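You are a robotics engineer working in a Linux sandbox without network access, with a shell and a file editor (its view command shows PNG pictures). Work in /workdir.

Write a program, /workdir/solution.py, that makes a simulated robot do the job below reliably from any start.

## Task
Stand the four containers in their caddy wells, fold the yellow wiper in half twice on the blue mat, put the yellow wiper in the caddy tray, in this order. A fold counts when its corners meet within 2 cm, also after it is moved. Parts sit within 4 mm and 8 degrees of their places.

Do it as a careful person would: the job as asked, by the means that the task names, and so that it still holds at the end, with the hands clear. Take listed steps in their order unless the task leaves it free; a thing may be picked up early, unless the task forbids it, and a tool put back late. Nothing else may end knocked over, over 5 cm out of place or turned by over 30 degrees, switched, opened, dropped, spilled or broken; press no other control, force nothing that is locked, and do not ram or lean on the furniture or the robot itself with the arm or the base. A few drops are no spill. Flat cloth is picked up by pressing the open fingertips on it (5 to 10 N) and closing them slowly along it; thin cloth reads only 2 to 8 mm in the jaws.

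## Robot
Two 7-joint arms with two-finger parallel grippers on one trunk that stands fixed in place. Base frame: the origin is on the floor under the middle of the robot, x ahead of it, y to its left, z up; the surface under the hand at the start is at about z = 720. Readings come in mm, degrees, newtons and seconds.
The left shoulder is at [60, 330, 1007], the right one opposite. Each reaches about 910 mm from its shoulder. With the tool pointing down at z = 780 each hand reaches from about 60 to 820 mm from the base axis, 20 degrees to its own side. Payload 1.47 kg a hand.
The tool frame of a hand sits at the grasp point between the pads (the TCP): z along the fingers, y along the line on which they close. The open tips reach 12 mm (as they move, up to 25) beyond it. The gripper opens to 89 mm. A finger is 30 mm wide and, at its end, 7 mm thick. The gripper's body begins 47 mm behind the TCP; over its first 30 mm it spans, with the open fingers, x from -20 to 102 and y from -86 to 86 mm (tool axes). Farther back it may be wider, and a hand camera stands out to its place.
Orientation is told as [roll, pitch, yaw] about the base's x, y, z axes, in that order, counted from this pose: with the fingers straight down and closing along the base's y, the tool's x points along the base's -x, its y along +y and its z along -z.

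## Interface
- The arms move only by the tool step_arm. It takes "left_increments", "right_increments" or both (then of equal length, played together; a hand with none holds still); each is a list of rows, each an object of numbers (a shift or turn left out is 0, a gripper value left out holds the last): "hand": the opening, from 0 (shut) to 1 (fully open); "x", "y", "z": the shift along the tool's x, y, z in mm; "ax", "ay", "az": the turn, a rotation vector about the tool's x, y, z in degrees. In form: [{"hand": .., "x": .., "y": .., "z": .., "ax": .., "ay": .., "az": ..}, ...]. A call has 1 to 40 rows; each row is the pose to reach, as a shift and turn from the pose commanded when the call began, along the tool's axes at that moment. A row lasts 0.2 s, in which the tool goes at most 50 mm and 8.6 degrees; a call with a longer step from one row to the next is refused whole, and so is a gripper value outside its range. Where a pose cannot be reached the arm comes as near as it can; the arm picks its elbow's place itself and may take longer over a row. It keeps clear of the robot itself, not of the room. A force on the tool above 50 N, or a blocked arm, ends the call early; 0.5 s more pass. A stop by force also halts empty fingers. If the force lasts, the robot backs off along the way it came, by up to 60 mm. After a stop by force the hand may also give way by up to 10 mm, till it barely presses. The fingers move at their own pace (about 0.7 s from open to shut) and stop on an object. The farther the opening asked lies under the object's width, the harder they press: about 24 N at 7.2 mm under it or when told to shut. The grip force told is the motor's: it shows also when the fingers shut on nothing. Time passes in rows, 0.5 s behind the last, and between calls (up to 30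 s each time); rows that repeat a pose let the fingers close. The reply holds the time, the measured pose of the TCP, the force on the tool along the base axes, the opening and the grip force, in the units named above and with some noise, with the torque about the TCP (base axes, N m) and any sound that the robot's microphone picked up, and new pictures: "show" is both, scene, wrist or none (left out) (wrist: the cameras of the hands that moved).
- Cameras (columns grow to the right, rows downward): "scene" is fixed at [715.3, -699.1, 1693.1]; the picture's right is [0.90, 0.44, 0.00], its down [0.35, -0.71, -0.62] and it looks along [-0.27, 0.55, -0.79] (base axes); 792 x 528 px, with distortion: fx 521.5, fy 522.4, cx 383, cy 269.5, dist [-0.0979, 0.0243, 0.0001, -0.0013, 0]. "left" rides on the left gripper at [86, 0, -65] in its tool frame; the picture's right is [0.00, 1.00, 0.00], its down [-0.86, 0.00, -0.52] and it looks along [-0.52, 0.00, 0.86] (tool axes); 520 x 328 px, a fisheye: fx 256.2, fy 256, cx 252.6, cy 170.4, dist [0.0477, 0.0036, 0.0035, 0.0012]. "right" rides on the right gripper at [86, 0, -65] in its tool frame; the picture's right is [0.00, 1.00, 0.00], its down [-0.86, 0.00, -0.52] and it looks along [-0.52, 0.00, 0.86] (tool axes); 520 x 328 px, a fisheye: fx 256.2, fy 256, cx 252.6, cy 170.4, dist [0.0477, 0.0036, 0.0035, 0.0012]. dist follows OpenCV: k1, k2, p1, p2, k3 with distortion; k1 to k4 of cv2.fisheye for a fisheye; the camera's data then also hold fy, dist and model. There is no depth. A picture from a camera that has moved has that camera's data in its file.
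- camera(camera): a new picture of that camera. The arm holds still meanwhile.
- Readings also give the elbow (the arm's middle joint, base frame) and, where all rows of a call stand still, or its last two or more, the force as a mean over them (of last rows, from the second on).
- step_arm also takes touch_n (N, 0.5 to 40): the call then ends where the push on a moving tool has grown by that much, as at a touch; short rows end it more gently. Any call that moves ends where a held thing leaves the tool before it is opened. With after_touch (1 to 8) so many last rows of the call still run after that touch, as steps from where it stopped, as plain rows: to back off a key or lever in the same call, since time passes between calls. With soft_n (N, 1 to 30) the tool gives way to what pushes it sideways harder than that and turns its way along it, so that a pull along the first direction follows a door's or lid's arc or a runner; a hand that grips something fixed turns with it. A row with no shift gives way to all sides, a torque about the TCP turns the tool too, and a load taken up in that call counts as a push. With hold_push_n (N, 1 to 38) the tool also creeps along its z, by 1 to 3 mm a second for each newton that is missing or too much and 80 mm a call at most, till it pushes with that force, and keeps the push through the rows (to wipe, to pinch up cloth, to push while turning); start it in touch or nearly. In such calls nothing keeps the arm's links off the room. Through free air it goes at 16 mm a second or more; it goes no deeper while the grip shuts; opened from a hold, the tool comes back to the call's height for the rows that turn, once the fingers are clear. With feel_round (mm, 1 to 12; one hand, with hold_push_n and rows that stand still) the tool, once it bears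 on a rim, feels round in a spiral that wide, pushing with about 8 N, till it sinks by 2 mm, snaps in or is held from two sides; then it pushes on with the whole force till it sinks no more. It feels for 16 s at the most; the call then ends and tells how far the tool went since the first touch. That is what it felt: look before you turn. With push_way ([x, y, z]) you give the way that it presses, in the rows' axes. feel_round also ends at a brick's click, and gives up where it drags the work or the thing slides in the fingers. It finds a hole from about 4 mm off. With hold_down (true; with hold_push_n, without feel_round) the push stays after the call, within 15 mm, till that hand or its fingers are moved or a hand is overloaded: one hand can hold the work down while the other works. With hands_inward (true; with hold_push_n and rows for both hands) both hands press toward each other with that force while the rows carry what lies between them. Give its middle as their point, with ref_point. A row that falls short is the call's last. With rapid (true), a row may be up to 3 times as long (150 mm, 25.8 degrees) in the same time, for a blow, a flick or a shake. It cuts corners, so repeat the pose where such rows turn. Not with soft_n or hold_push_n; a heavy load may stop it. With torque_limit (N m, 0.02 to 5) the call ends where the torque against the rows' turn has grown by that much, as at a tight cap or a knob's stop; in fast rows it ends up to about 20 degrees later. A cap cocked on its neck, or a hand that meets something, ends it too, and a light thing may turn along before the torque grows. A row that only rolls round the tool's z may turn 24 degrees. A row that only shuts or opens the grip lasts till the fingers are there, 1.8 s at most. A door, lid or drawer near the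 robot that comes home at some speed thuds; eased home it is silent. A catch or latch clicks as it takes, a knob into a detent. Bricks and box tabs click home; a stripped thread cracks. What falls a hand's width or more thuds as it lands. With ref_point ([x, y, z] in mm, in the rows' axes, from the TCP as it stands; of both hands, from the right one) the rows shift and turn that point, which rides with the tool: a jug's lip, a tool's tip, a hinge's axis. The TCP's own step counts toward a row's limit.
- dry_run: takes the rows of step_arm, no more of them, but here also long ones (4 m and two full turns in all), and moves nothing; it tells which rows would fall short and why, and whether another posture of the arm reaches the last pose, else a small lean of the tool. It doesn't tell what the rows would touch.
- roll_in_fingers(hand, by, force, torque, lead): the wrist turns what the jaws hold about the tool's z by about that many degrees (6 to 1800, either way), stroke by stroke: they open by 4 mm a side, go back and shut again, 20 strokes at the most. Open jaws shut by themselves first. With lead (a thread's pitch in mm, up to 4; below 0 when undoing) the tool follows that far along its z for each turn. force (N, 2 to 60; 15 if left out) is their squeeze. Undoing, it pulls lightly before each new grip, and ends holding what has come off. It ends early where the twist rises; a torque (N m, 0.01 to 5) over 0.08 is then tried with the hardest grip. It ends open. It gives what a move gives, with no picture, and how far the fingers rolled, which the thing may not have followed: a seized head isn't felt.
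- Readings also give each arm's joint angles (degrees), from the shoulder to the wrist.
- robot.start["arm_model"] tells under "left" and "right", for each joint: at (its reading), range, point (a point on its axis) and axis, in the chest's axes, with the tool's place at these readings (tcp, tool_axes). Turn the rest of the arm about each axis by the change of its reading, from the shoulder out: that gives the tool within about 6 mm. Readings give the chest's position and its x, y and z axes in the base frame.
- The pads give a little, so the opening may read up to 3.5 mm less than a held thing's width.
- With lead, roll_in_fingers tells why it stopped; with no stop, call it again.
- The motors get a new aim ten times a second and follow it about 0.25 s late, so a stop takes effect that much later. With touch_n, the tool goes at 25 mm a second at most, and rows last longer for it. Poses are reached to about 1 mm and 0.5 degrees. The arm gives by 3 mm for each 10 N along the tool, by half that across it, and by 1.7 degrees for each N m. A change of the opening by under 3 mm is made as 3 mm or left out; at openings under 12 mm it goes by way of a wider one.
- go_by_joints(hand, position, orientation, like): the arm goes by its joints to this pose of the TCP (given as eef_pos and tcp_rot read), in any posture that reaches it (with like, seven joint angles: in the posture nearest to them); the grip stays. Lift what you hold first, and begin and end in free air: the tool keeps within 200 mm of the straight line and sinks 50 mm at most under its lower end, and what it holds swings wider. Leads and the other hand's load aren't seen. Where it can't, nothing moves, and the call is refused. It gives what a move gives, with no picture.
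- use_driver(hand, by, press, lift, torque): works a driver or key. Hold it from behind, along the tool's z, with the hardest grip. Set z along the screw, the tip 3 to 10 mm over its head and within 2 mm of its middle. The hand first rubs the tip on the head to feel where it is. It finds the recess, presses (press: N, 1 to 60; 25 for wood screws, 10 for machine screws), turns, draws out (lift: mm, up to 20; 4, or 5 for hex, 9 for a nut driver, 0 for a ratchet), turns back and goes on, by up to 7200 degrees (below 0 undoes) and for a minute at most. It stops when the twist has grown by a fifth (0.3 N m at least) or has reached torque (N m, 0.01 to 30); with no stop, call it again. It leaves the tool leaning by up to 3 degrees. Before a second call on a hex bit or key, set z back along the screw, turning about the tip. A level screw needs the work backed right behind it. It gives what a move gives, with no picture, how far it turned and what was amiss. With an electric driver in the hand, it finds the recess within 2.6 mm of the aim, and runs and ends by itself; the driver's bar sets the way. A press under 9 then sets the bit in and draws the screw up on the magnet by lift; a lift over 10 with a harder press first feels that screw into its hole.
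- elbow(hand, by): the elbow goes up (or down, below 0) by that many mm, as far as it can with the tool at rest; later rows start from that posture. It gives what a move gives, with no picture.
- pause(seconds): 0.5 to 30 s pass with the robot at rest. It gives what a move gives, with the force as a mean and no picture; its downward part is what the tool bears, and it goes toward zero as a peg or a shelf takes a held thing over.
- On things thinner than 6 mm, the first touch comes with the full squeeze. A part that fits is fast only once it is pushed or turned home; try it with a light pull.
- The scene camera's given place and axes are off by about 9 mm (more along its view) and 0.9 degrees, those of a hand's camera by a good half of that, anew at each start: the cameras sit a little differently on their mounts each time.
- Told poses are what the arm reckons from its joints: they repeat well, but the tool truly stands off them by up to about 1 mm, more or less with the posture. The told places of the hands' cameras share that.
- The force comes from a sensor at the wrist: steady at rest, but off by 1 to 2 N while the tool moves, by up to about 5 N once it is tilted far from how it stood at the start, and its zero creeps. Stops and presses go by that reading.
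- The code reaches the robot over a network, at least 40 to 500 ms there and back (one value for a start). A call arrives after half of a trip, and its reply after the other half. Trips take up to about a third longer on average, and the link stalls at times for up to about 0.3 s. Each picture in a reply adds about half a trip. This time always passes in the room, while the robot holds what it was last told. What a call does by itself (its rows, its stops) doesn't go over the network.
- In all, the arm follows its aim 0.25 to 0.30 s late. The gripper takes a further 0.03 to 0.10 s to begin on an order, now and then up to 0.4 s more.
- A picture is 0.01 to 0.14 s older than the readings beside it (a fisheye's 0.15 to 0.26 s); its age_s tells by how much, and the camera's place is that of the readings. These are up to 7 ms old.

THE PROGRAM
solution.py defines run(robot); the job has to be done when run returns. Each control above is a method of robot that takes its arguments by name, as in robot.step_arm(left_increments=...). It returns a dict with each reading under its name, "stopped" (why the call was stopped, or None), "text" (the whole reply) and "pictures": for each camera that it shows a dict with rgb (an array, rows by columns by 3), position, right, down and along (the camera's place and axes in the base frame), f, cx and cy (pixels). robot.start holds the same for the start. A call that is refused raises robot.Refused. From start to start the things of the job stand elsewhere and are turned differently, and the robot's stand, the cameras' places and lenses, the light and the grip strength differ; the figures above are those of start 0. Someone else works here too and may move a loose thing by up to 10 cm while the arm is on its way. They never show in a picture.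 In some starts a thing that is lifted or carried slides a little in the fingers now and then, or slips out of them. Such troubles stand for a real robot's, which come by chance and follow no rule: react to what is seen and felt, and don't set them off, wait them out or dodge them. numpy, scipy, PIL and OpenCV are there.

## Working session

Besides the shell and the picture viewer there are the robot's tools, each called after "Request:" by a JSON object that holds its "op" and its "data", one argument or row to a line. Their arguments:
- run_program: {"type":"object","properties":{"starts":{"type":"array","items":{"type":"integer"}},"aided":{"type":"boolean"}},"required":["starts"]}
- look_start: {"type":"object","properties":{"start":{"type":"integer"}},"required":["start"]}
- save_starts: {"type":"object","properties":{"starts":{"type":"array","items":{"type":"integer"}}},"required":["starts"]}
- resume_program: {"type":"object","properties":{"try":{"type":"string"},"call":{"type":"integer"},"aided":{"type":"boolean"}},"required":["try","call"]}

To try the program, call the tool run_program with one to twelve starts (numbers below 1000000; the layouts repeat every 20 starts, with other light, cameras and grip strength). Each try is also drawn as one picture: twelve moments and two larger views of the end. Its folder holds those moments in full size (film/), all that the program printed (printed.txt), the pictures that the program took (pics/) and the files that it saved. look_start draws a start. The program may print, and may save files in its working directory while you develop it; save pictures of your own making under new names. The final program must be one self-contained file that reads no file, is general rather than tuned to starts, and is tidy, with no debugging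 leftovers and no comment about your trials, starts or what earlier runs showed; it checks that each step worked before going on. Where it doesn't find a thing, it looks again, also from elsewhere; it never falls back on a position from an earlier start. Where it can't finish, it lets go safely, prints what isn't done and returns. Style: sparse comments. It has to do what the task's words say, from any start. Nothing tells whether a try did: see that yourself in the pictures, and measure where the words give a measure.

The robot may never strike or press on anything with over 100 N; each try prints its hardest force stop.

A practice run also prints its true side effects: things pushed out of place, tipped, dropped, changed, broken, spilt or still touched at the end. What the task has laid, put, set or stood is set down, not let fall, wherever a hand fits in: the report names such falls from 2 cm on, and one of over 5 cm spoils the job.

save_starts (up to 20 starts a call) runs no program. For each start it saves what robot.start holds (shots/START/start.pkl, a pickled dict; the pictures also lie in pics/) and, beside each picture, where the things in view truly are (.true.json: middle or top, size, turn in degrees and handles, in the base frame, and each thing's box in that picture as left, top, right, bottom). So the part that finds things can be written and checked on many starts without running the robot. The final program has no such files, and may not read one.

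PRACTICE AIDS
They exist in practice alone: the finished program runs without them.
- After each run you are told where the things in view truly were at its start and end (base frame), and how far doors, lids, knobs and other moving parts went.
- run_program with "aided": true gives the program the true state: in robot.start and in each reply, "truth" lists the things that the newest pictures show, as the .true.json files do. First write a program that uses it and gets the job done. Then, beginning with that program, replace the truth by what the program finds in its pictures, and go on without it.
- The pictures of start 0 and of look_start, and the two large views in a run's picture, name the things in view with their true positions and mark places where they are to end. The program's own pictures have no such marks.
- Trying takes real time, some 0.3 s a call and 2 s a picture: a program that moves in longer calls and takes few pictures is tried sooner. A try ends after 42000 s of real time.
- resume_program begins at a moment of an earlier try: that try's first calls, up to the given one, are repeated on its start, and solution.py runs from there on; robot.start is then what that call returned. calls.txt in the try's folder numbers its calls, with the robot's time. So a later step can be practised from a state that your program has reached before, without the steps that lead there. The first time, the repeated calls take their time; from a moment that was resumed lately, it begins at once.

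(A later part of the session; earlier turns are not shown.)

```bash
cd /workdir && sed -n 520,700p src/p4_cloth.py; cat dev/dbg.py; cat dev/m8.py
```

```text
        self.arms.rise(["left"], 800)

    def tidy(self):
        """Bring the four corners together; tells whether they meet."""
        fan, curl = self.measure("left")
        for limit in (12, 14):
            if np.hypot(fan, curl) < limit or fan > 16:
                break
            self.smooth()
            fan, curl = self.measure("left")
        return np.hypot(fan, curl) < 17

    def store(self):
        """Draw the wiper by its closed corner low over the rim into the tray; tells whether it lies there folded."""
        wiper, bench = self.wiper, self.bench
        spot = self.outline.tips(self.diagonal + 180).mean(0) + 13 * heading(self.diagonal)
        wiper.make_room(["left"], spot[1])
        wiper.pinch({"right": over_mat(spot, 6, self.diagonal)}, 70, 4)
        wiper.draw("right", [over_mat(spot, 30, self.diagonal)], 50)
        for goal in bench.caddy[:2] + turned([(-45, 190), (-40, -20), (-10, -58), (36, -72)], bench.caddy[2]):
            way, track = bearing(spot - goal), []
            spots = np.linspace(spot, goal, int(norm(goal - spot) / 14) + 2)
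            for spot in spots[1:]:
                self.diagonal += np.degrees(norm(spots[1] - spots[0]) / 125) * np.sin(np.radians(way - self.diagonal))
                track.append(within_reach("right", tilted(over_mat(spot, 36, self.diagonal), (12, 0)), 180))
            wiper.spot = spot + 85 * heading(self.diagonal)
            if self.arms.play({"right": track}) or not wiper.held("right"):
                raise Trouble("the wiper slipped out")
        wiper.draw("right", [track[-1]._replace(z=track[-1].z - 24)], 40)
        wiper.release(["right"], 40)
        return self.is_square() and bench.in_tray(self.outline.points, -4).all() and np.hypot(*self.measure("right")) < 19


def fold_and_store(bench):
    """Tells whether the wiper lies folded in the tray; a fold that has not come out is shaken open and made again."""
    wiper = Wiper(bench)
    spreading, folding, loose = Spreading(wiper), Folding(wiper), None
    for _ in range(FOLD_TRIES):
        try:
            take = spreading.run(loose)
            note("FLAT", wiper.arms.state["t"])  #D
            folding.first(take)
            folding.second()
            packet = Packet(wiper)
            if packet.is_square() and packet.tidy() and go_on(0) and packet.is_square() and packet.store() and go_on(1):
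                return True
            note("REDO", wiper.arms.state["t"])  #D
            loose = packet.tip
        except Trouble as trouble:
            note("TROUBLE", str(trouble), wiper.arms.state["t"]); dump(wiper.arms)  #D
            print(f"Trying again, since {trouble}.")
            loose = None
            wiper.let_go()
    return False


# ---------------------------------------------------------------- the job

def do_job(bench, to_do):
    """Work off the steps in their order, striking each from the list once it is seen to be done."""
    for shift in (0, 70, -40, 130):
        try:
            bench.survey(shift)
            break
        except Trouble as trouble:
            print(f"Looking again, since {trouble}.")
    else:
        raise Trouble("the mat and the caddy were not found")
    containers = Containers(bench)
    containers.run()
    save_bench(bench); note("CLOTH", len(bench.seated), bench.arms.state["t"], bench.middle, bench.caddy)  #D
    for container in bench.seated:
        del to_do[container]
    if len(bench.seated) == len(CONTAINERS) and fold_and_store(bench):
        del to_do["wiper"]
        containers.confirm()
        to_do.update({c: f"the {c.name} has left its well" for c in CONTAINERS if c not in bench.seated})


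def run(robot):
    bench = Bench(robot)
    to_do = {c: f"the {c.name} does not stand in its well" for c in CONTAINERS}
    to_do["wiper"] = "the wiper does not lie folded in the tray"
    try:
        do_job(bench, to_do)
    except (Trouble, robot.Refused) as trouble:
        print(f"Giving up, since {trouble}.")
        Containers(bench).empty_hands()
    bench.arms.park(HANDS)
    note("RESULT", not to_do, bench.arms.state["t"])  #D
    print("Not done: " + "; ".join(to_do.values()) + "." if to_do else "Done.")


import pickle, time
np.set_printoptions(precision=1, suppress=True, linewidth=200)
_log = open("log.txt", "w")
_D = dict(n=0, truth={}, t0=time.time())
def note(*a):
    print(*[("%.2f" % x if isinstance(x, (float, np.floating)) else x) for x in a], file=_log, flush=True)
def keep(hand, reply, mount):
    _D["n"] += 1
    for t in reply.get("truth") or []:
        _D["truth"][t["name"]] = t
    pickle.dump((reply["pictures"][hand], mount, reply.get("truth")), open("v%03d_%s.pkl" % (_D["n"], hand), "wb"))
def off(c, spot):
    t = _D["truth"].get(c.name)
    return "v%d" % _D["n"], (np.round(spot - t["centre"][:2], 1).tolist() if t else None)
def corners_true():
    t = _D["truth"].get("yellow wiper")
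    return np.array(t["own_corners"]) if t else None
def tell(tag):
    C = corners_true()
    if C is not None:
        note("  T", tag, str(C.astype(int).tolist()).replace(" ", ""), "d", str(np.r_[norm(C - np.roll(C, -1, 0)), norm(C[:2] - C[2:])].round().astype(int).tolist()).replace(" ", ""), _D["truth"]["yellow wiper"]["lies_open"])
def peek(tag):
    if _D.get("aided"):
        r = _D["robot"].camera(camera="scene")
        for t in r.get("truth") or []:
            _D["truth"][t["name"]] = t
        tell(tag)
_look = Bench.look
def _look2(self, hand):
    _D["robot"], _D["aided"] = self.robot, "truth" in self.robot.start
    _D["view"] = _look(self, hand)
    return _D["view"]
Bench.look = _look2
def show(o):
    import sys; tag = sys._getframe(2).f_code.co_name; tag = sys._getframe(3).f_code.co_name if tag == 'look' else tag
    v = _D["view"]; c = o.middle; H = 225
    im = np.ascontiguousarray(v.sample(v.rgb, lift(plane_grid(c, H, 1.0), 722))[::-1, ::-1, ::-1]).astype(np.uint8)
    px = lambda p: (int(round(H - (p[1] - c[1]))), int(round(H - (p[0] - c[0]))))
    for k in o.corners():
        cv2.putText(im, "%d" % (k.quality * 100), px(k.tip - 16 * k.legs.sum(0) + [-5, 10]), 0, .5, (255, 255, 255), 1)
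    C = corners_true()
    for i, p in enumerate(C if C is not None else []):
        cv2.circle(im, px(p), 2, (0, 0, 255), -1); cv2.putText(im, str(i), px(p + [3, -3, 0]), 0, .5, (0, 0, 255), 1)
    cv2.putText(im, "v%d %s (%d,%d)" % (_D["n"], tag, *c), (3, 16), 0, .55, (0, 255, 0), 2)
    cv2.imwrite("c%03d.png" % _D["n"], im)
    tell("v%d %s" % (_D["n"], tag))
def save_bench(b):
    pickle.dump((b.mounts, b.middle, b.caddy, b.heap), open("bench.pkl", "wb"))
def load_bench(robot, path):
    b = Bench(robot)
    b.arms.state = robot.pause(seconds=0.5)
    b.mounts, b.middle, b.caddy, b.heap = pickle.load(open(path, "rb"))
    b.seated = set(CONTAINERS)
    _D["robot"], _D["aided"] = robot, "truth" in robot.start
    return b
def pairs_true(tag):
    C = corners_true()
    if C is not None:
        note("  P", tag, {"%d%d" % (i, j): (C[i] - C[j]).astype(int).tolist() for i in range(4) for j in range(i) if norm(C[i] - C[j]) < 70})
def dump(arms, tag=""):
    note("  DUMP", tag, arms.state["stopped"], [l for l in arms.state["text"].split("\n") if not l.startswith(("left_", "right_", "chest", "t:", "left joints", "right joints"))])
    for h in HANDS:
        note("    ", h, np.array(arms.pose(h)), arms.read(h, "joint angles"), arms.read(h, "elbow"), arms.width(h))
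def pick_case(cases, first):
    import os
    case = cases[int(os.path.basename(os.getcwd())[:3]) - first]
    note("case", case)
    return case
def short(arms):
    for l in arms.state["text"].split("\n"):
        if "out of reach" in l or "left the tool" in l or "blocked" in l:
            note("  SHORT", l.replace("out of reach, approached as far as the arm can", "")[:150], [np.round(arms.pose(h)).astype(int).tolist() for h in HANDS], "t", arms.state["t"])
def stack_true(p):
    C = corners_true()
    return None if C is None else (turned(C[:, :2] - p.tip, -p.diagonal).T.round().astype(int).tolist(), round(true_gap()))
def true_gap():
    C = corners_true()
    return norm(C[:, None] - C).max()
def closeups(p):
    if not p.bench.in_tray(p.middle, -60) and p.fan < 50 and np.all(np.abs(p.size - 148) < 28):
        for d in (-130, 0, 130):
            p.arms.move({"right": within_reach("right", view_pose(p.tip + d * heading(p.diagonal), 165, p.diagonal + 90))}, rest=2, speed=240)
            p.bench.look("right")
        note("  closeups", _D["n"] - 2)
def my_start():
    import os
    return int(os.getcwd().split("start")[-1])
def stack3(p):
    C = corners_true()
    if C is None: return None
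    d = C - C.mean(0)
    return np.vstack([turned(d[:, :2], -p.diagonal).T, C[:, 2] - 720]).round().astype(int).tolist(), round(true_gap())
def nearest_true(tip):
    C = corners_true()
    if C is None: return None
    d = norm(C[:, :2] - tip)
    return int(d.argmin()), np.sort(d)[:2].round().tolist()
def along_true(tip, turn):
    C = corners_true()
    return None if C is None else ((C[:, :2] - tip) @ heading(turn)).round().tolist()
def spans(tag, turn, centre=None, look=True):
    if not _D.get("aided"): return
    if look and tag != "strip":
        for t in _D["robot"].camera(camera="scene").get("truth") or []: _D["truth"][t["name"]] = t
    C = corners_true(); L = turned(C[:, :2] - (C[:, :2].mean(0) if centre is None else centre), -turn)
    note("  LOCAL", tag, str(np.c_[L, C[:, 2] - 720].round().astype(int).tolist()).replace(" ", ""))
def variant():
    _D["folds"] = _D.get("folds", 0) + 1
    v = "AB"[(_D["folds"] + my_start()) % 2]
    note("VARIANT", v)
    return v
def go_on(stage):
    note("PASSED", stage, _D["folds"])
    return _D["folds"] >= FOLDS_WANTED or (stage == 0 and my_start() % 4 < 2)
FOLDS_WANTED = 1
CASES = [dict(ridge=1, o=44, part=44, push=5), dict(ridge=0, o=52, part=30, push=5), dict(ridge=0, o=44, part=0, push=5),
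         dict(ridge=0, o=44, part=0, push=14), dict(ridge=2, o=44, part=0, push=7), dict(ridge=0, o=44, part=0, push=2)]
FIRST = 117
def spans(tag, turn):
    peek(tag)
    C = corners_true(); L = turned(C[:, :2] - C[:, :2].mean(0), -turn)
    note("   ", tag, "local", L.round().astype(int).tolist())
def run(robot):
    k = pick_case(CASES, FIRST)
    b = load_bench(robot, "/workdir/runs/116_start%d/bench.pkl" % my_start())
    wiper = Wiper(b); arms = b.arms; f = Folding(wiper)
    peek("start"); wiper.spot = corners_true()[:, :2].mean(0)
    middle, turn, size = wiper.look().rectangle()
    spans("flat", turn)
    take = Pair(*(middle - 1.5 * heading(turn + 90)), turn + 90, size[1] - 37, 8, 180, 0)
    left, right = pair_poses(take).values()
    arms.go({"left": within_reach("left", over_mat(left[:2] + 135 * heading(take.line), 156, left.yaw)),
             "right": within_reach("right", right._replace(z=TRAVEL_Z))}, speed=240)
    if k["ridge"] == 1:
        f.raise_ridge(right, heading(take.line))
    else:
        arms.go({"right": right._replace(z=800)}, opening=k.get("ro", 52) if k["ridge"] == 0 else k["o"]); arms.go({"right": right}, speed=90)
        if k["ridge"] == 0: wiper.press(["right"], 7)
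    spans("right", turn)
    arms.go({"left": left._replace(z=800)}, opening=k["o"]); arms.go({"left": left}, speed=60)
    if k["part"] == 0:
        wiper.press(["left"] if k["ridge"] < 2 else HANDS, k["push"])
    else:
        if k["part"] < k["o"]:
            arms.send({"left": [{"hand": w / JAW_SPAN} for w in np.r_[[k["o"]] * 5, np.linspace(k["o"], k["part"], 4)[1:]]]}, hold_push_n=k["push"])
            spans("part", turn)
        note("z", arms.pose("left").z, arms.width("left"))
        arms.go({"left": left._replace(z=k.get("z", 749))}, speed=20)
        arms.send({"left": [{"hand": float(w) / JAW_SPAN} for w in np.r_[np.arange(k["part"] - 7, 13, -7), 0]]}); arms.grip(["left"], 0)
        note("  press", arms.width("left"), arms.read("left", "force"))
    spans("left", turn); b.look("left")
    take = wiper.pair()._replace(height=55, splay=5)
    arms.go(pair_poses(take), speed=60)
    hang = take._replace(height=158, left=180, right=0)
    wiper.sweep([take, hang], 80)
    high, low, _ = wiper.over_the_edge(hang._replace(y=wiper.lane + 50), 55)
    wiper.sweep([hang, high, low, shifted(low, 70), shifted(low, 130, height=14, lean=-30)], 80)
    f.uncurl()
    Packet(wiper).is_square()
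    note("wall", time.time() - _D["t0"], time.ctime())
```

```bash
cd /workdir && cat src/p2_vision.py
```

```text
# ---------------------------------------------------------------- seeing

MAT_COLOUR = np.array([85.0, 125.0, 170.0], np.float32)
UP = np.array([0.0, 0.0, 1.0])

# bands and lid: (height, radius, colour) on the side and on top; well: its place from the tray's middle.
Container = namedtuple("Container", "name radius height grasp bands lid well rim_radius")
VIAL = Container("lens fluid vial", 11.5, 88, 81, ((16, 11.5, "warm"), (42, 11.5, "white"), (79, 11, "orange")),
                 (88, 11, "orange"), (139.5, 20.0), 13.7)
SWABS = Container("swab canister", 16.5, 106, 86, ((25, 15.7, "white"), (48, 15.7, "white"), (98, 16.5, "green")),
                  (106, 16.3, "green"), (139.5, -95.8), 18.0)
DUSTER = Container("duster can", 20.5, 125, 92,
                   ((20, 20.5, "red"), (52, 20.5, "white"), (93, 20.5, "red"), (116, 17.5, "dark")),
                   (125, 17.5, "grey"), (139.5, -35.9), 22.9)
RINSE = Container("rinse bottle", 25.5, 140, 96, ((18, 25.5, "white"), (85, 25.5, "white"), (110, 12.6, "blue")),
                  (117, 12.6, "blue"), (139.5, 81.7), 28.1)
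CONTAINERS = (VIAL, SWABS, DUSTER, RINSE)
WELL_TOP, TRAY_TOP, CADDY_FLOOR = 754.0, 741.3, 724.0
TRAY_HALF = np.array([101.4, 115.7])


def plane_grid(centre, half, step):
    """Points of a top view whose rows run along x and whose columns run along y."""
    hx, hy = np.broadcast_to(half, 2)
    xs, ys = np.arange(-hx, hx + 1e-6, step), np.arange(-hy, hy + 1e-6, step)
    return np.stack(np.meshgrid(xs, ys, indexing="ij"), -1) + centre


def turned(points, angle):
    return np.asarray(points) @ np.array([heading(angle), heading(angle + 90)])


def peak_offsets(profiles, offsets):
    """Place and height of each profile's peak, between the samples."""
    best = np.clip(profiles.argmax(1), 1, len(offsets) - 2)
    a, b, c = (profiles[np.arange(len(best)), best + k] for k in (-1, 0, 1))
    shift = np.clip((a - c) / np.minimum(2 * (a - 2 * b + c), -1e-9), -1, 1)
    return offsets[best] + shift * (offsets[1] - offsets[0]), b


def blueness(view):
    r, b = view.rgb[..., 0], view.rgb[..., 2]
    return cv2.GaussianBlur((b - r) / (b + r + 20), (0, 0), 1.0)


def mat_colour(view):
    blue = blueness(view) > 0.17
    return np.median(view.rgb[blue], axis=0) if blue.sum() > 2000 else MAT_COLOUR


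def colour_maps(view):
    """Which pixels have which colour, judged against the mat's own."""
    gain = MAT_COLOUR / mat_colour(view)
    gain = gain.mean() * (gain / gain.mean()) ** 0.7
    hsv = cv2.cvtColor(cv2.GaussianBlur(view.rgb * gain / 255, (0, 0), 0.7).astype(np.float32), cv2.COLOR_RGB2HSV)
    hue, sat, value = wrap(hsv[..., 0] - 150) + 150, hsv[..., 1], hsv[..., 2]
    mat_hue = cv2.cvtColor((mat_colour(view) * gain / 255).astype(np.float32)[None, None], cv2.COLOR_RGB2HSV)[0, 0, 0]
    maps = {"red": (hue < 11) & (sat > 0.35),
            "orange": (hue > 9) & (hue < np.where(view.rgb[..., 0] > 250, 44, 37)) & (sat > 0.26) & (value > 0.25),
            "warm": (hue < 37) & (sat > 0.15) | (value < 0.25),
            "green": (hue > 95) & (hue < 175) & (sat > 0.27) & (value > 0.15),
            "blue": (hue < 255) & ((hue > 205) & (sat > 0.63) | (hue > mat_hue + 8) & (sat > 0.25)),
            "white": (sat < 0.33) & (value > 0.36),
            "grey": (sat < 0.3) & (value < 0.8),
            "dark": (sat < 0.45) & (value < 0.42),
            "yellow": (hue > 39) & (hue < 75) & (sat > 0.42) & (value > 0.15)}
    return {name: cv2.GaussianBlur(m.astype(np.float32), (0, 0), 1.0) for name, m in maps.items()}


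def mat_edge_pixels(view, middle, turn, search):
    """Pixels on the mat's near and far edge, each with the sign of its side."""
    colour = mat_colour(view)
    chroma = cv2.GaussianBlur((view.rgb[..., 2] - view.rgb[..., 0]) / (colour[2] - colour[0]), (0, 0), 0.8)
    offsets = np.arange(-search, search + 0.1, 0.5)
    pixels, sides = [np.zeros((0, 2))], [np.zeros(0)]
    for side in (-1, 1):
        out = side * heading(turn)
        line = [middle, 0] + out * MAT_DEPTH / 2 + np.arange(-800, 800, 8)[:, None] * heading(turn + 90)
        line = line[view.sees(lift(line, MAT_Z), 14) & (norm(line - view.origin[:2]) < 1.7 * (view.origin[2] - MAT_Z))]
        if not len(line):
            continue
        across = lift(line[:, None] + offsets[:, None] * out, MAT_Z)
        where, _ = peak_offsets(-ndimage.gaussian_filter1d(view.sample(chroma, across), 3, order=1), offsets)
        edge = line + where[:, None] * out
        inner, outer = (view.sample(chroma, lift(edge + d * out, MAT_Z)) for d in (-7, 7))
        good = (inner > 0.55) & (np.abs(outer) < 0.4 * inner) & (np.abs(where) < search - 1)
        pixels.append(view.project(lift(edge[good], MAT_Z)))
        sides.append(np.full(good.sum(), side))
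    return np.concatenate(pixels), np.concatenate(sides)


def find_mat(views):
    """The x of the mat's middle, roughly."""
    grid = plane_grid([550, 0], (450, 600), 3.0)
    steps = 0
    for view in views:
        blue = view.sample(np.where(blueness(view) > 0.15, 2, 1).astype(np.float32), lift(grid, MAT_Z))
        steps = steps + ((blue[4:] - blue[:-4]) * (blue[4:] * blue[:-4] > 0.9)).sum(1)
    span = int(round(MAT_DEPTH / 3))
    score = ndimage.gaussian_filter1d(steps[:-span] - steps[span:], 2)
    return grid[score.argmax() + 2, 0, 0] + MAT_DEPTH / 2


def caddy_rims(caddy):
    """Points on the rims of the wells and the tray, with their normals; caddy is the tray's x, y and turn."""
    ring, along = heading(np.arange(0, 360, 12)).T, np.linspace(-0.85, 0.85, 20)
    points = [lift(c.well + ring * c.rim_radius, WELL_TOP) for c in CONTAINERS]
    normals = [ring] * len(CONTAINERS)
    for out in heading(np.arange(0, 360, 90)).T:
        points.append(lift((out + along[:, None] * out[::-1]) * TRAY_HALF, TRAY_TOP))
        normals.append(np.tile(out, (len(along), 1)))
    points = np.concatenate(points)
    return lift(turned(points[:, :2], caddy[2]) + caddy[:2], points[:, 2]), turned(np.concatenate(normals), caddy[2])


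def rim_pixels(view, caddy, search):
    """Which of the rim points show as a bright line nearby, and at which pixels."""
    points, normals = caddy_rims(caddy)
    offsets = np.arange(-search - 3, search + 3.1, 0.25)
    across = points[:, None] + offsets[:, None] * lift(normals, 0)[:, None]
    profiles = view.sample(np.log(view.rgb[..., 0] + 5), across)
    ridge = -ndimage.gaussian_filter1d(profiles, 5, order=2)
    where, strength = peak_offsets(ridge[:, 10:-10], offsets[10:-10])
    found = points + where[:, None] * lift(normals, 0)
    good = ((strength > 0.001) & (np.abs(where) < search) & view.sees(points, 8)
            & (np.abs(view.sample(blueness(view), found)) < 0.16) & (profiles.min(1) > 3.3))
    return good, view.project(found)


def rim_errors(view, caddy, good, pixels):
    points, normals = caddy_rims(caddy)
    return ((view.on_plane(pixels, points[:, 2]) - points[:, :2]) * normals).sum(1)[good]


def fit_caddy(views, caddy, searches=(4, 2.5)):
    """The caddy's pose near a guess, and the share of its rims that lie where that pose has them."""
    for search in searches:
        seen = [(v, *rim_pixels(v, caddy, search)) for v in views]
        start = np.array(caddy, float)

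        def errors(p):
            return np.concatenate([(p - start) / 10] + [rim_errors(v, p, good, uv) for v, good, uv in seen])

        caddy = least_squares(errors, start, loss="soft_l1", f_scale=0.5).x
    return caddy, np.sum(np.abs(errors(caddy)[3:]) < 1.2) / len(views) / len(seen[0][1])


def find_caddy(view, centre, half):
    """Search for the pattern of the rims around a point; gives the best pose and its share of rims."""
    grid, size = plane_grid(centre, np.add(half, 190), 2.0), 95
    grey = np.log(view.rgb[..., 0] + 5)
    ridges = []
    for z in (WELL_TOP, TRAY_TOP):
        top = view.sample(grey, lift(grid, z))
        ridge = np.clip(top - cv2.medianBlur(top, 5), 0, 0.1)
        ridges.append(cv2.GaussianBlur(ridge * (view.sample(blueness(view), lift(grid, z)) < 0.16), (0, 0), 1.0))
    guesses = []
    for turn in np.arange(-30, 31, 2.5):
        points, _ = caddy_rims(np.array([0, 0, turn]))
        score = 0
        for ridge, z in zip(ridges, (WELL_TOP, TRAY_TOP)):
            pattern = np.zeros((2 * size + 1,) * 2, np.float32)
            cells = np.clip(np.round(points[points[:, 2] == z, :2] / 2).astype(int) + size, 0, 2 * size)
            pattern[cells[:, 0], cells[:, 1]] = 1
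            score = score + cv2.matchTemplate(ridge, pattern, cv2.TM_CCORR)
        i, j = np.unravel_index(score.argmax(), score.shape)
        guesses.append((score.max(), *grid[i + size, j + size], turn))
    return max((fit_caddy([view], np.array(g[1:])) for g in sorted(guesses)[-3:]), key=lambda fit: fit[1])


def calibrate(views, middle, caddy):
    """Fit both camera mounts so that the mat's edges and the caddy's rims agree in all views."""
    guess = np.r_[np.zeros(12), middle, 0.0, caddy]
    spread = np.tile([4.0, 4.0, 5.0, 0.5, 0.5, 0.5], 2)
    mount = {"left": slice(0, 6), "right": slice(6, 12)}
    for search, rim_search in ((22, 0), (9, 0), (5, 4), (5, 2.5)):
        edges = [(v, h, *mat_edge_pixels(v, guess[12], guess[13], search)) for h in HANDS for v in views[h]]
        if rim_search == 4:
            guess[14:] = find_caddy(views["right"][0], guess[14:16], 20)[0]
        rims = [(v, *rim_pixels(v, guess[14:], rim_search)) for v in views["right"] if rim_search]

        def errors(p):
            parts = [p[:12] / spread, (p[14:] - caddy) / 50]
            for view, hand, pixels, sides in edges:
                view.remount(p[mount[hand]])
                points = view.on_plane(pixels, MAT_Z)
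                weight = 250 / norm(lift(points, MAT_Z) - view.origin)
                parts.append(((points - [p[12], 0]) @ heading(p[13]) - sides * MAT_DEPTH / 2) * weight)
            return np.concatenate(parts + [rim_errors(v, p[14:], good, uv) for v, good, uv in rims])

        guess = least_squares(errors, guess, loss="soft_l1", f_scale=0.7).x
        left_over = errors(guess)[15:]
    if len(left_over) < 300 or np.median(np.abs(left_over)) > 1.0:
        raise Trouble("the mat's edges and the caddy's rims are not clear")
    return {h: guess[mount[h]] for h in HANDS}, guess[12], guess[14:]


def facing(view, feet, axis):
    """For containers on these feet: unit vectors across the axis, toward the camera and sideways, and the distance."""
    toward = view.origin - feet
    toward = toward - (toward @ axis)[:, None] * axis
    distance = np.maximum(norm(toward), 1e-3)
    toward = toward / distance[:, None]
    return toward[:, None], np.cross(axis, toward)[:, None], distance[:, None]


def colour_score(view, maps, container, feet, axis=UP):
    """How well the colours at each place are those of the container, from 0 to 1."""
    toward, sideways, distance = facing(view, feet, axis)
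    around = np.radians([-45.0, 0.0, 45.0])[:, None]
    total = weight = 0
    for height, radius, colour in container.bands:
        points = (feet[:, None] + (height + 5 * around) * axis
                  + radius * (np.cos(around) * toward + np.sin(around) * sideways))
        open_to_view = np.clip((distance[:, 0] - radius) / (0.25 * norm(view.origin - points[:, 1])), 0.05, 1)
        share = open_to_view * (1 if colour in ("white", "warm", "dark") else 2)
        total, weight = total + share * view.sample(maps[colour], points).mean(1), weight + share
    if axis[2] > 0.5:
        height, radius, colour = container.lid
        around = np.radians([0.0, 90.0, 180.0, 270.0])[:, None]
        points = feet[:, None] + height * axis + 0.7 * radius * (np.cos(around) * toward + np.sin(around) * sideways)
        share = 0.5 if colour == "grey" else 1.2
        total, weight = total + share * view.sample(maps[colour], points).mean(1), weight + share
    return total / weight


def outline_score(view, container, feet, axis=UP):
    """How sharply the picture changes across the outline that the container would have at each place."""
    toward, sideways, distance = facing(view, feet, axis)
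    gap = 1.2 * norm(view.origin - feet.mean(0) - 60 * axis) / view.picture["f"]
    points, steps = [], []
    radius = container.bands[0][1]
    cosine = np.clip(radius / distance, 0, 1)[..., None]
    for side, height in itertools.product((-1, 1), np.linspace(8, 0.62 * container.height, 12)):
        out = cosine * toward + side * np.sqrt(1 - cosine ** 2) * sideways
        points.append(feet[:, None] + height * axis + radius * out)
        steps.append(out * gap)
    around = np.radians(np.arange(0, 360, 15))[:, None]
    out = np.cos(around) * toward + np.sin(around) * sideways
    points.append(feet[:, None] + container.lid[0] * axis + container.lid[1] * out)
    steps.append(out * gap)
    points, steps = np.concatenate(points, 1), np.concatenate(steps, 1)
    image = cv2.GaussianBlur(np.log(view.rgb + 15), (0, 0), 0.8)
    change = norm(view.sample(image, points + steps) - view.sample(image, points - steps))
    return np.sqrt(change * view.sees(points, 4)).mean(1)


def best_point(grid, score):
    i, j = np.unravel_index(score.argmax(), score.shape)
    return np.array([peak_offsets(score[None, :, j], grid[:, j, 0])[0][0],
                     peak_offsets(score[None, i, :], grid[i, :, 1])[0][0]])


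def find_upright(views, container, centre, half, z=MAT_Z):
    """Where the container stands, and how well its colours fit in the best view."""
    maps = [colour_maps(v) for v in views]
    grid = plane_grid(centre, half, 4.0)
    feet = lift(grid, z).reshape(-1, 3)
    score = sum(colour_score(v, m, container, feet) ** 3 for v, m in zip(views, maps))
    spot = best_point(grid, ndimage.gaussian_filter(score.reshape(grid.shape[:2]), 0.8))
    for half, step in ((8, 1.0), (1.5, 0.5)):
        grid = plane_grid(spot, half, step)
        feet = lift(grid, z).reshape(-1, 3)
        fits = [colour_score(v, m, container, feet) for v, m in zip(views, maps)]
        score = sum(outline_score(v, container, feet) * (fit.max() > 0.5) + 0.15 * fit for v, fit in zip(views, fits))
        spot = best_point(grid, score.reshape(grid.shape[:2]))
    return spot, max(colour_score(v, m, container, lift([spot], z))[0] for v, m in zip(views, maps))


def find_lying(views, container, centre, half, z=MAT_Z):
    """The middle and heading (foot to top) of a container that lies on its side, and how well its colours fit."""
    maps = [colour_maps(v) for v in views]

    def search(grid, angles, outline):
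        best = (-1.0,)
        for angle in angles:
            axis = lift(heading(angle), 0)
            feet = lift(grid, z + container.radius).reshape(-1, 3) - axis * container.height / 2
            fits = [colour_score(v, m, container, feet, axis) for v, m in zip(views, maps)]
            score = sum(fit ** 3 + (2 * outline_score(v, container, feet, axis) if outline else 0)
                        for v, fit in zip(views, fits))
            k = score.argmax()
            best = max(best, (score[k], *grid.reshape(-1, 2)[k], angle, max(fit[k] for fit in fits)))
        return np.array(best[1:3]), best[3], best[4]

    middle, angle, _ = search(plane_grid(centre, half, 8.0), np.arange(0, 360, 12), False)
    middle, angle, _ = search(plane_grid(middle, 12, 2.0), angle + np.arange(-15, 16, 3), True)
    if container is VIAL:
        # Its glass has the hue of its cap, but is darker.
        ends = lift(middle + np.outer([-34, 34], heading(angle)), z + container.radius)
        foot, top = views[0].sample(cv2.GaussianBlur(views[0].rgb[..., 0] - views[0].rgb[..., 2], (0, 0), 2), ends)
        angle = (angle + 180 * (foot > top)) % 360
    return search(plane_grid(middle, 8, 1.0), angle + np.arange(-2, 2.1), True)


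# ---------------------------------------------------------------- seeing the wiper

CLOTH = 296.0
Corner = namedtuple("Corner", "tip legs quality")


def is_cloth(view, points):
    """A mask of the points of a grid at which the wiper's yellow shows."""
    r, g, b = cv2.split(view.sample(view.rgb, points))
    warm = np.minimum(r, g)
    mask = ((warm - b) / (warm + b + 20) > 0.2) & (g > 0.68 * r)
    return cv2.morphologyEx(mask.astype(np.uint8), cv2.MORPH_OPEN, np.ones((3, 3), np.uint8))


class Outline:
    """The wiper's outline on the mat, as points 1 mm apart that run counterclockwise."""

    def __init__(self, view, centre, near_edge, z=MAT_Z + 2):
        grid = plane_grid(centre, (260, 420), 1.0)
        mask = is_cloth(view, lift(grid, z)) & (grid[..., 0] > near_edge - 25)
        contours = cv2.findContours(mask, cv2.RETR_EXTERNAL, cv2.CHAIN_APPROX_NONE)[0]
        contour = max(contours, key=cv2.contourArea, default=None)
        if contour is None or cv2.contourArea(contour) < 1500:
            raise Trouble("the wiper is not in view")
        self.origin = grid[0, 0]
        self.shade = cv2.GaussianBlur(np.log(view.sample(view.rgb[..., :2].min(-1), lift(grid, z)) + 10), (0, 0), 1.5)
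        self.mask = cv2.drawContours(np.zeros_like(mask), [contour], 0, 1, -1)
        self.middle, self.depth = grid[self.mask > 0].mean(0), ndimage.distance_transform_edt(self.mask)
        line = ndimage.gaussian_filter1d(contour[:, 0, ::-1].astype(float), 1.5, axis=0, mode="wrap") + self.origin
        if cv2.contourArea(line.astype(np.float32), True) < 0:
            line = line[::-1]
        length = np.r_[0, np.cumsum(norm(np.diff(line, axis=0)))]
        self.points = np.stack([np.interp(np.arange(length[-1]), length, c) for c in line.T], -1)
        self.whole = view.sees(lift(self.points, z), 3).all()

    def at(self, image, points):
        return ndimage.map_coordinates(image, np.moveaxis(points - self.origin, -1, 0), order=1)

    def corners(self):
        """Tips of the outline, rated by how much they look like a bare corner of the cloth."""
        points, count = self.points, len(self.points)
        ahead, behind = np.roll(points, -22, 0) - points, np.roll(points, 22, 0) - points
        opening = (bearing(behind.T) - bearing(ahead.T)) % 360
        found = []
        for i in np.flatnonzero((opening == ndimage.minimum_filter1d(opening, 31, mode="wrap")) & (opening < 135)):
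            legs, anchors, bent = [], [], 0
            for way in (1, -1):
                leg = points[(i + way * np.arange(6, 36)) % count]
                _, spread, axes = np.linalg.svd(leg - leg.mean(0), full_matrices=False)
                legs.append(axes[0] * np.sign(axes[0] @ (leg[-1] - leg[0])))
                anchors.append(leg.mean(0))
                bent = max(bent, spread[1] / np.sqrt(len(leg)))
            legs = np.array(legs)
            angle = (bearing(legs[1]) - bearing(legs[0])) % 360
            if not 25 < angle < 150:
                continue
            tip = anchors[0] + legs[0] * np.linalg.solve((legs * [[1], [-1]]).T, anchors[1] - anchors[0])[0]
            blunt = norm(tip - points[i])
            patch = self.at(self.shade, tip + plane_grid([22, 22], 16, 2.0) @ legs)
            flaws = np.array([(angle - 90) / 22, bent / 1.2, max(blunt - 2.5, 0) / 4, patch.std() / 0.12])
            found.append(Corner(tip if blunt < 8 else points[i], legs, 1 / (1 + flaws @ flaws)))
        return sorted(found, key=lambda corner: -corner.quality)

    def tips(self, direction):
        """The outermost tips on either side, of corners that point this way."""
        return self.points[(self.points @ heading(direction + np.array([-30, 30]))).argmax(0)]

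    def rectangle(self):
        """The middle, turn (within 45 degrees) and size of the rectangle that the outline's straight parts lie on."""
        points = self.points
        normals = bearing((np.roll(points, -8, 0) - np.roll(points, 8, 0)).T) - 90
        turn = np.degrees(np.angle(np.exp(4j * np.radians(normals)).sum())) / 4
        for width in (6.0, 3.0, 2.0):
            weights = np.exp(-(wrap(normals - turn, 90) / width) ** 2) + 1e-9
            turn += np.average(wrap(normals - turn, 90), weights=weights)
        local = turned(points - self.middle, -turn)
        middle = self.middle + turned((np.percentile(local, 8, 0) + np.percentile(local, 92, 0)) / 2, turn)
        reach = np.array([np.median(self.extent(middle, turn + a, np.linspace(-50, 50, 11))) for a in (0, 90, 180, 270)])
        note("  rect", middle, turn, reach[:2] + reach[2:])  #D
        return middle + turned((reach[:2] - reach[2:]) / 2, turn), turn, reach[:2] + reach[2:]

    def extent(self, start, direction, offsets):
        """How far the wiper reaches in a direction, along lines at these offsets to its left."""
        steps = np.arange(0, 330, 0.5)
        lines = start + np.asarray(offsets)[:, None, None] * heading(direction + 90) + steps[:, None] * heading(direction)
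        inside = self.at(self.mask.astype(np.float32), lines) > 0.5
        return np.where(inside.any(1), steps[-1] - steps[inside[:, ::-1].argmax(1)], 0)
```

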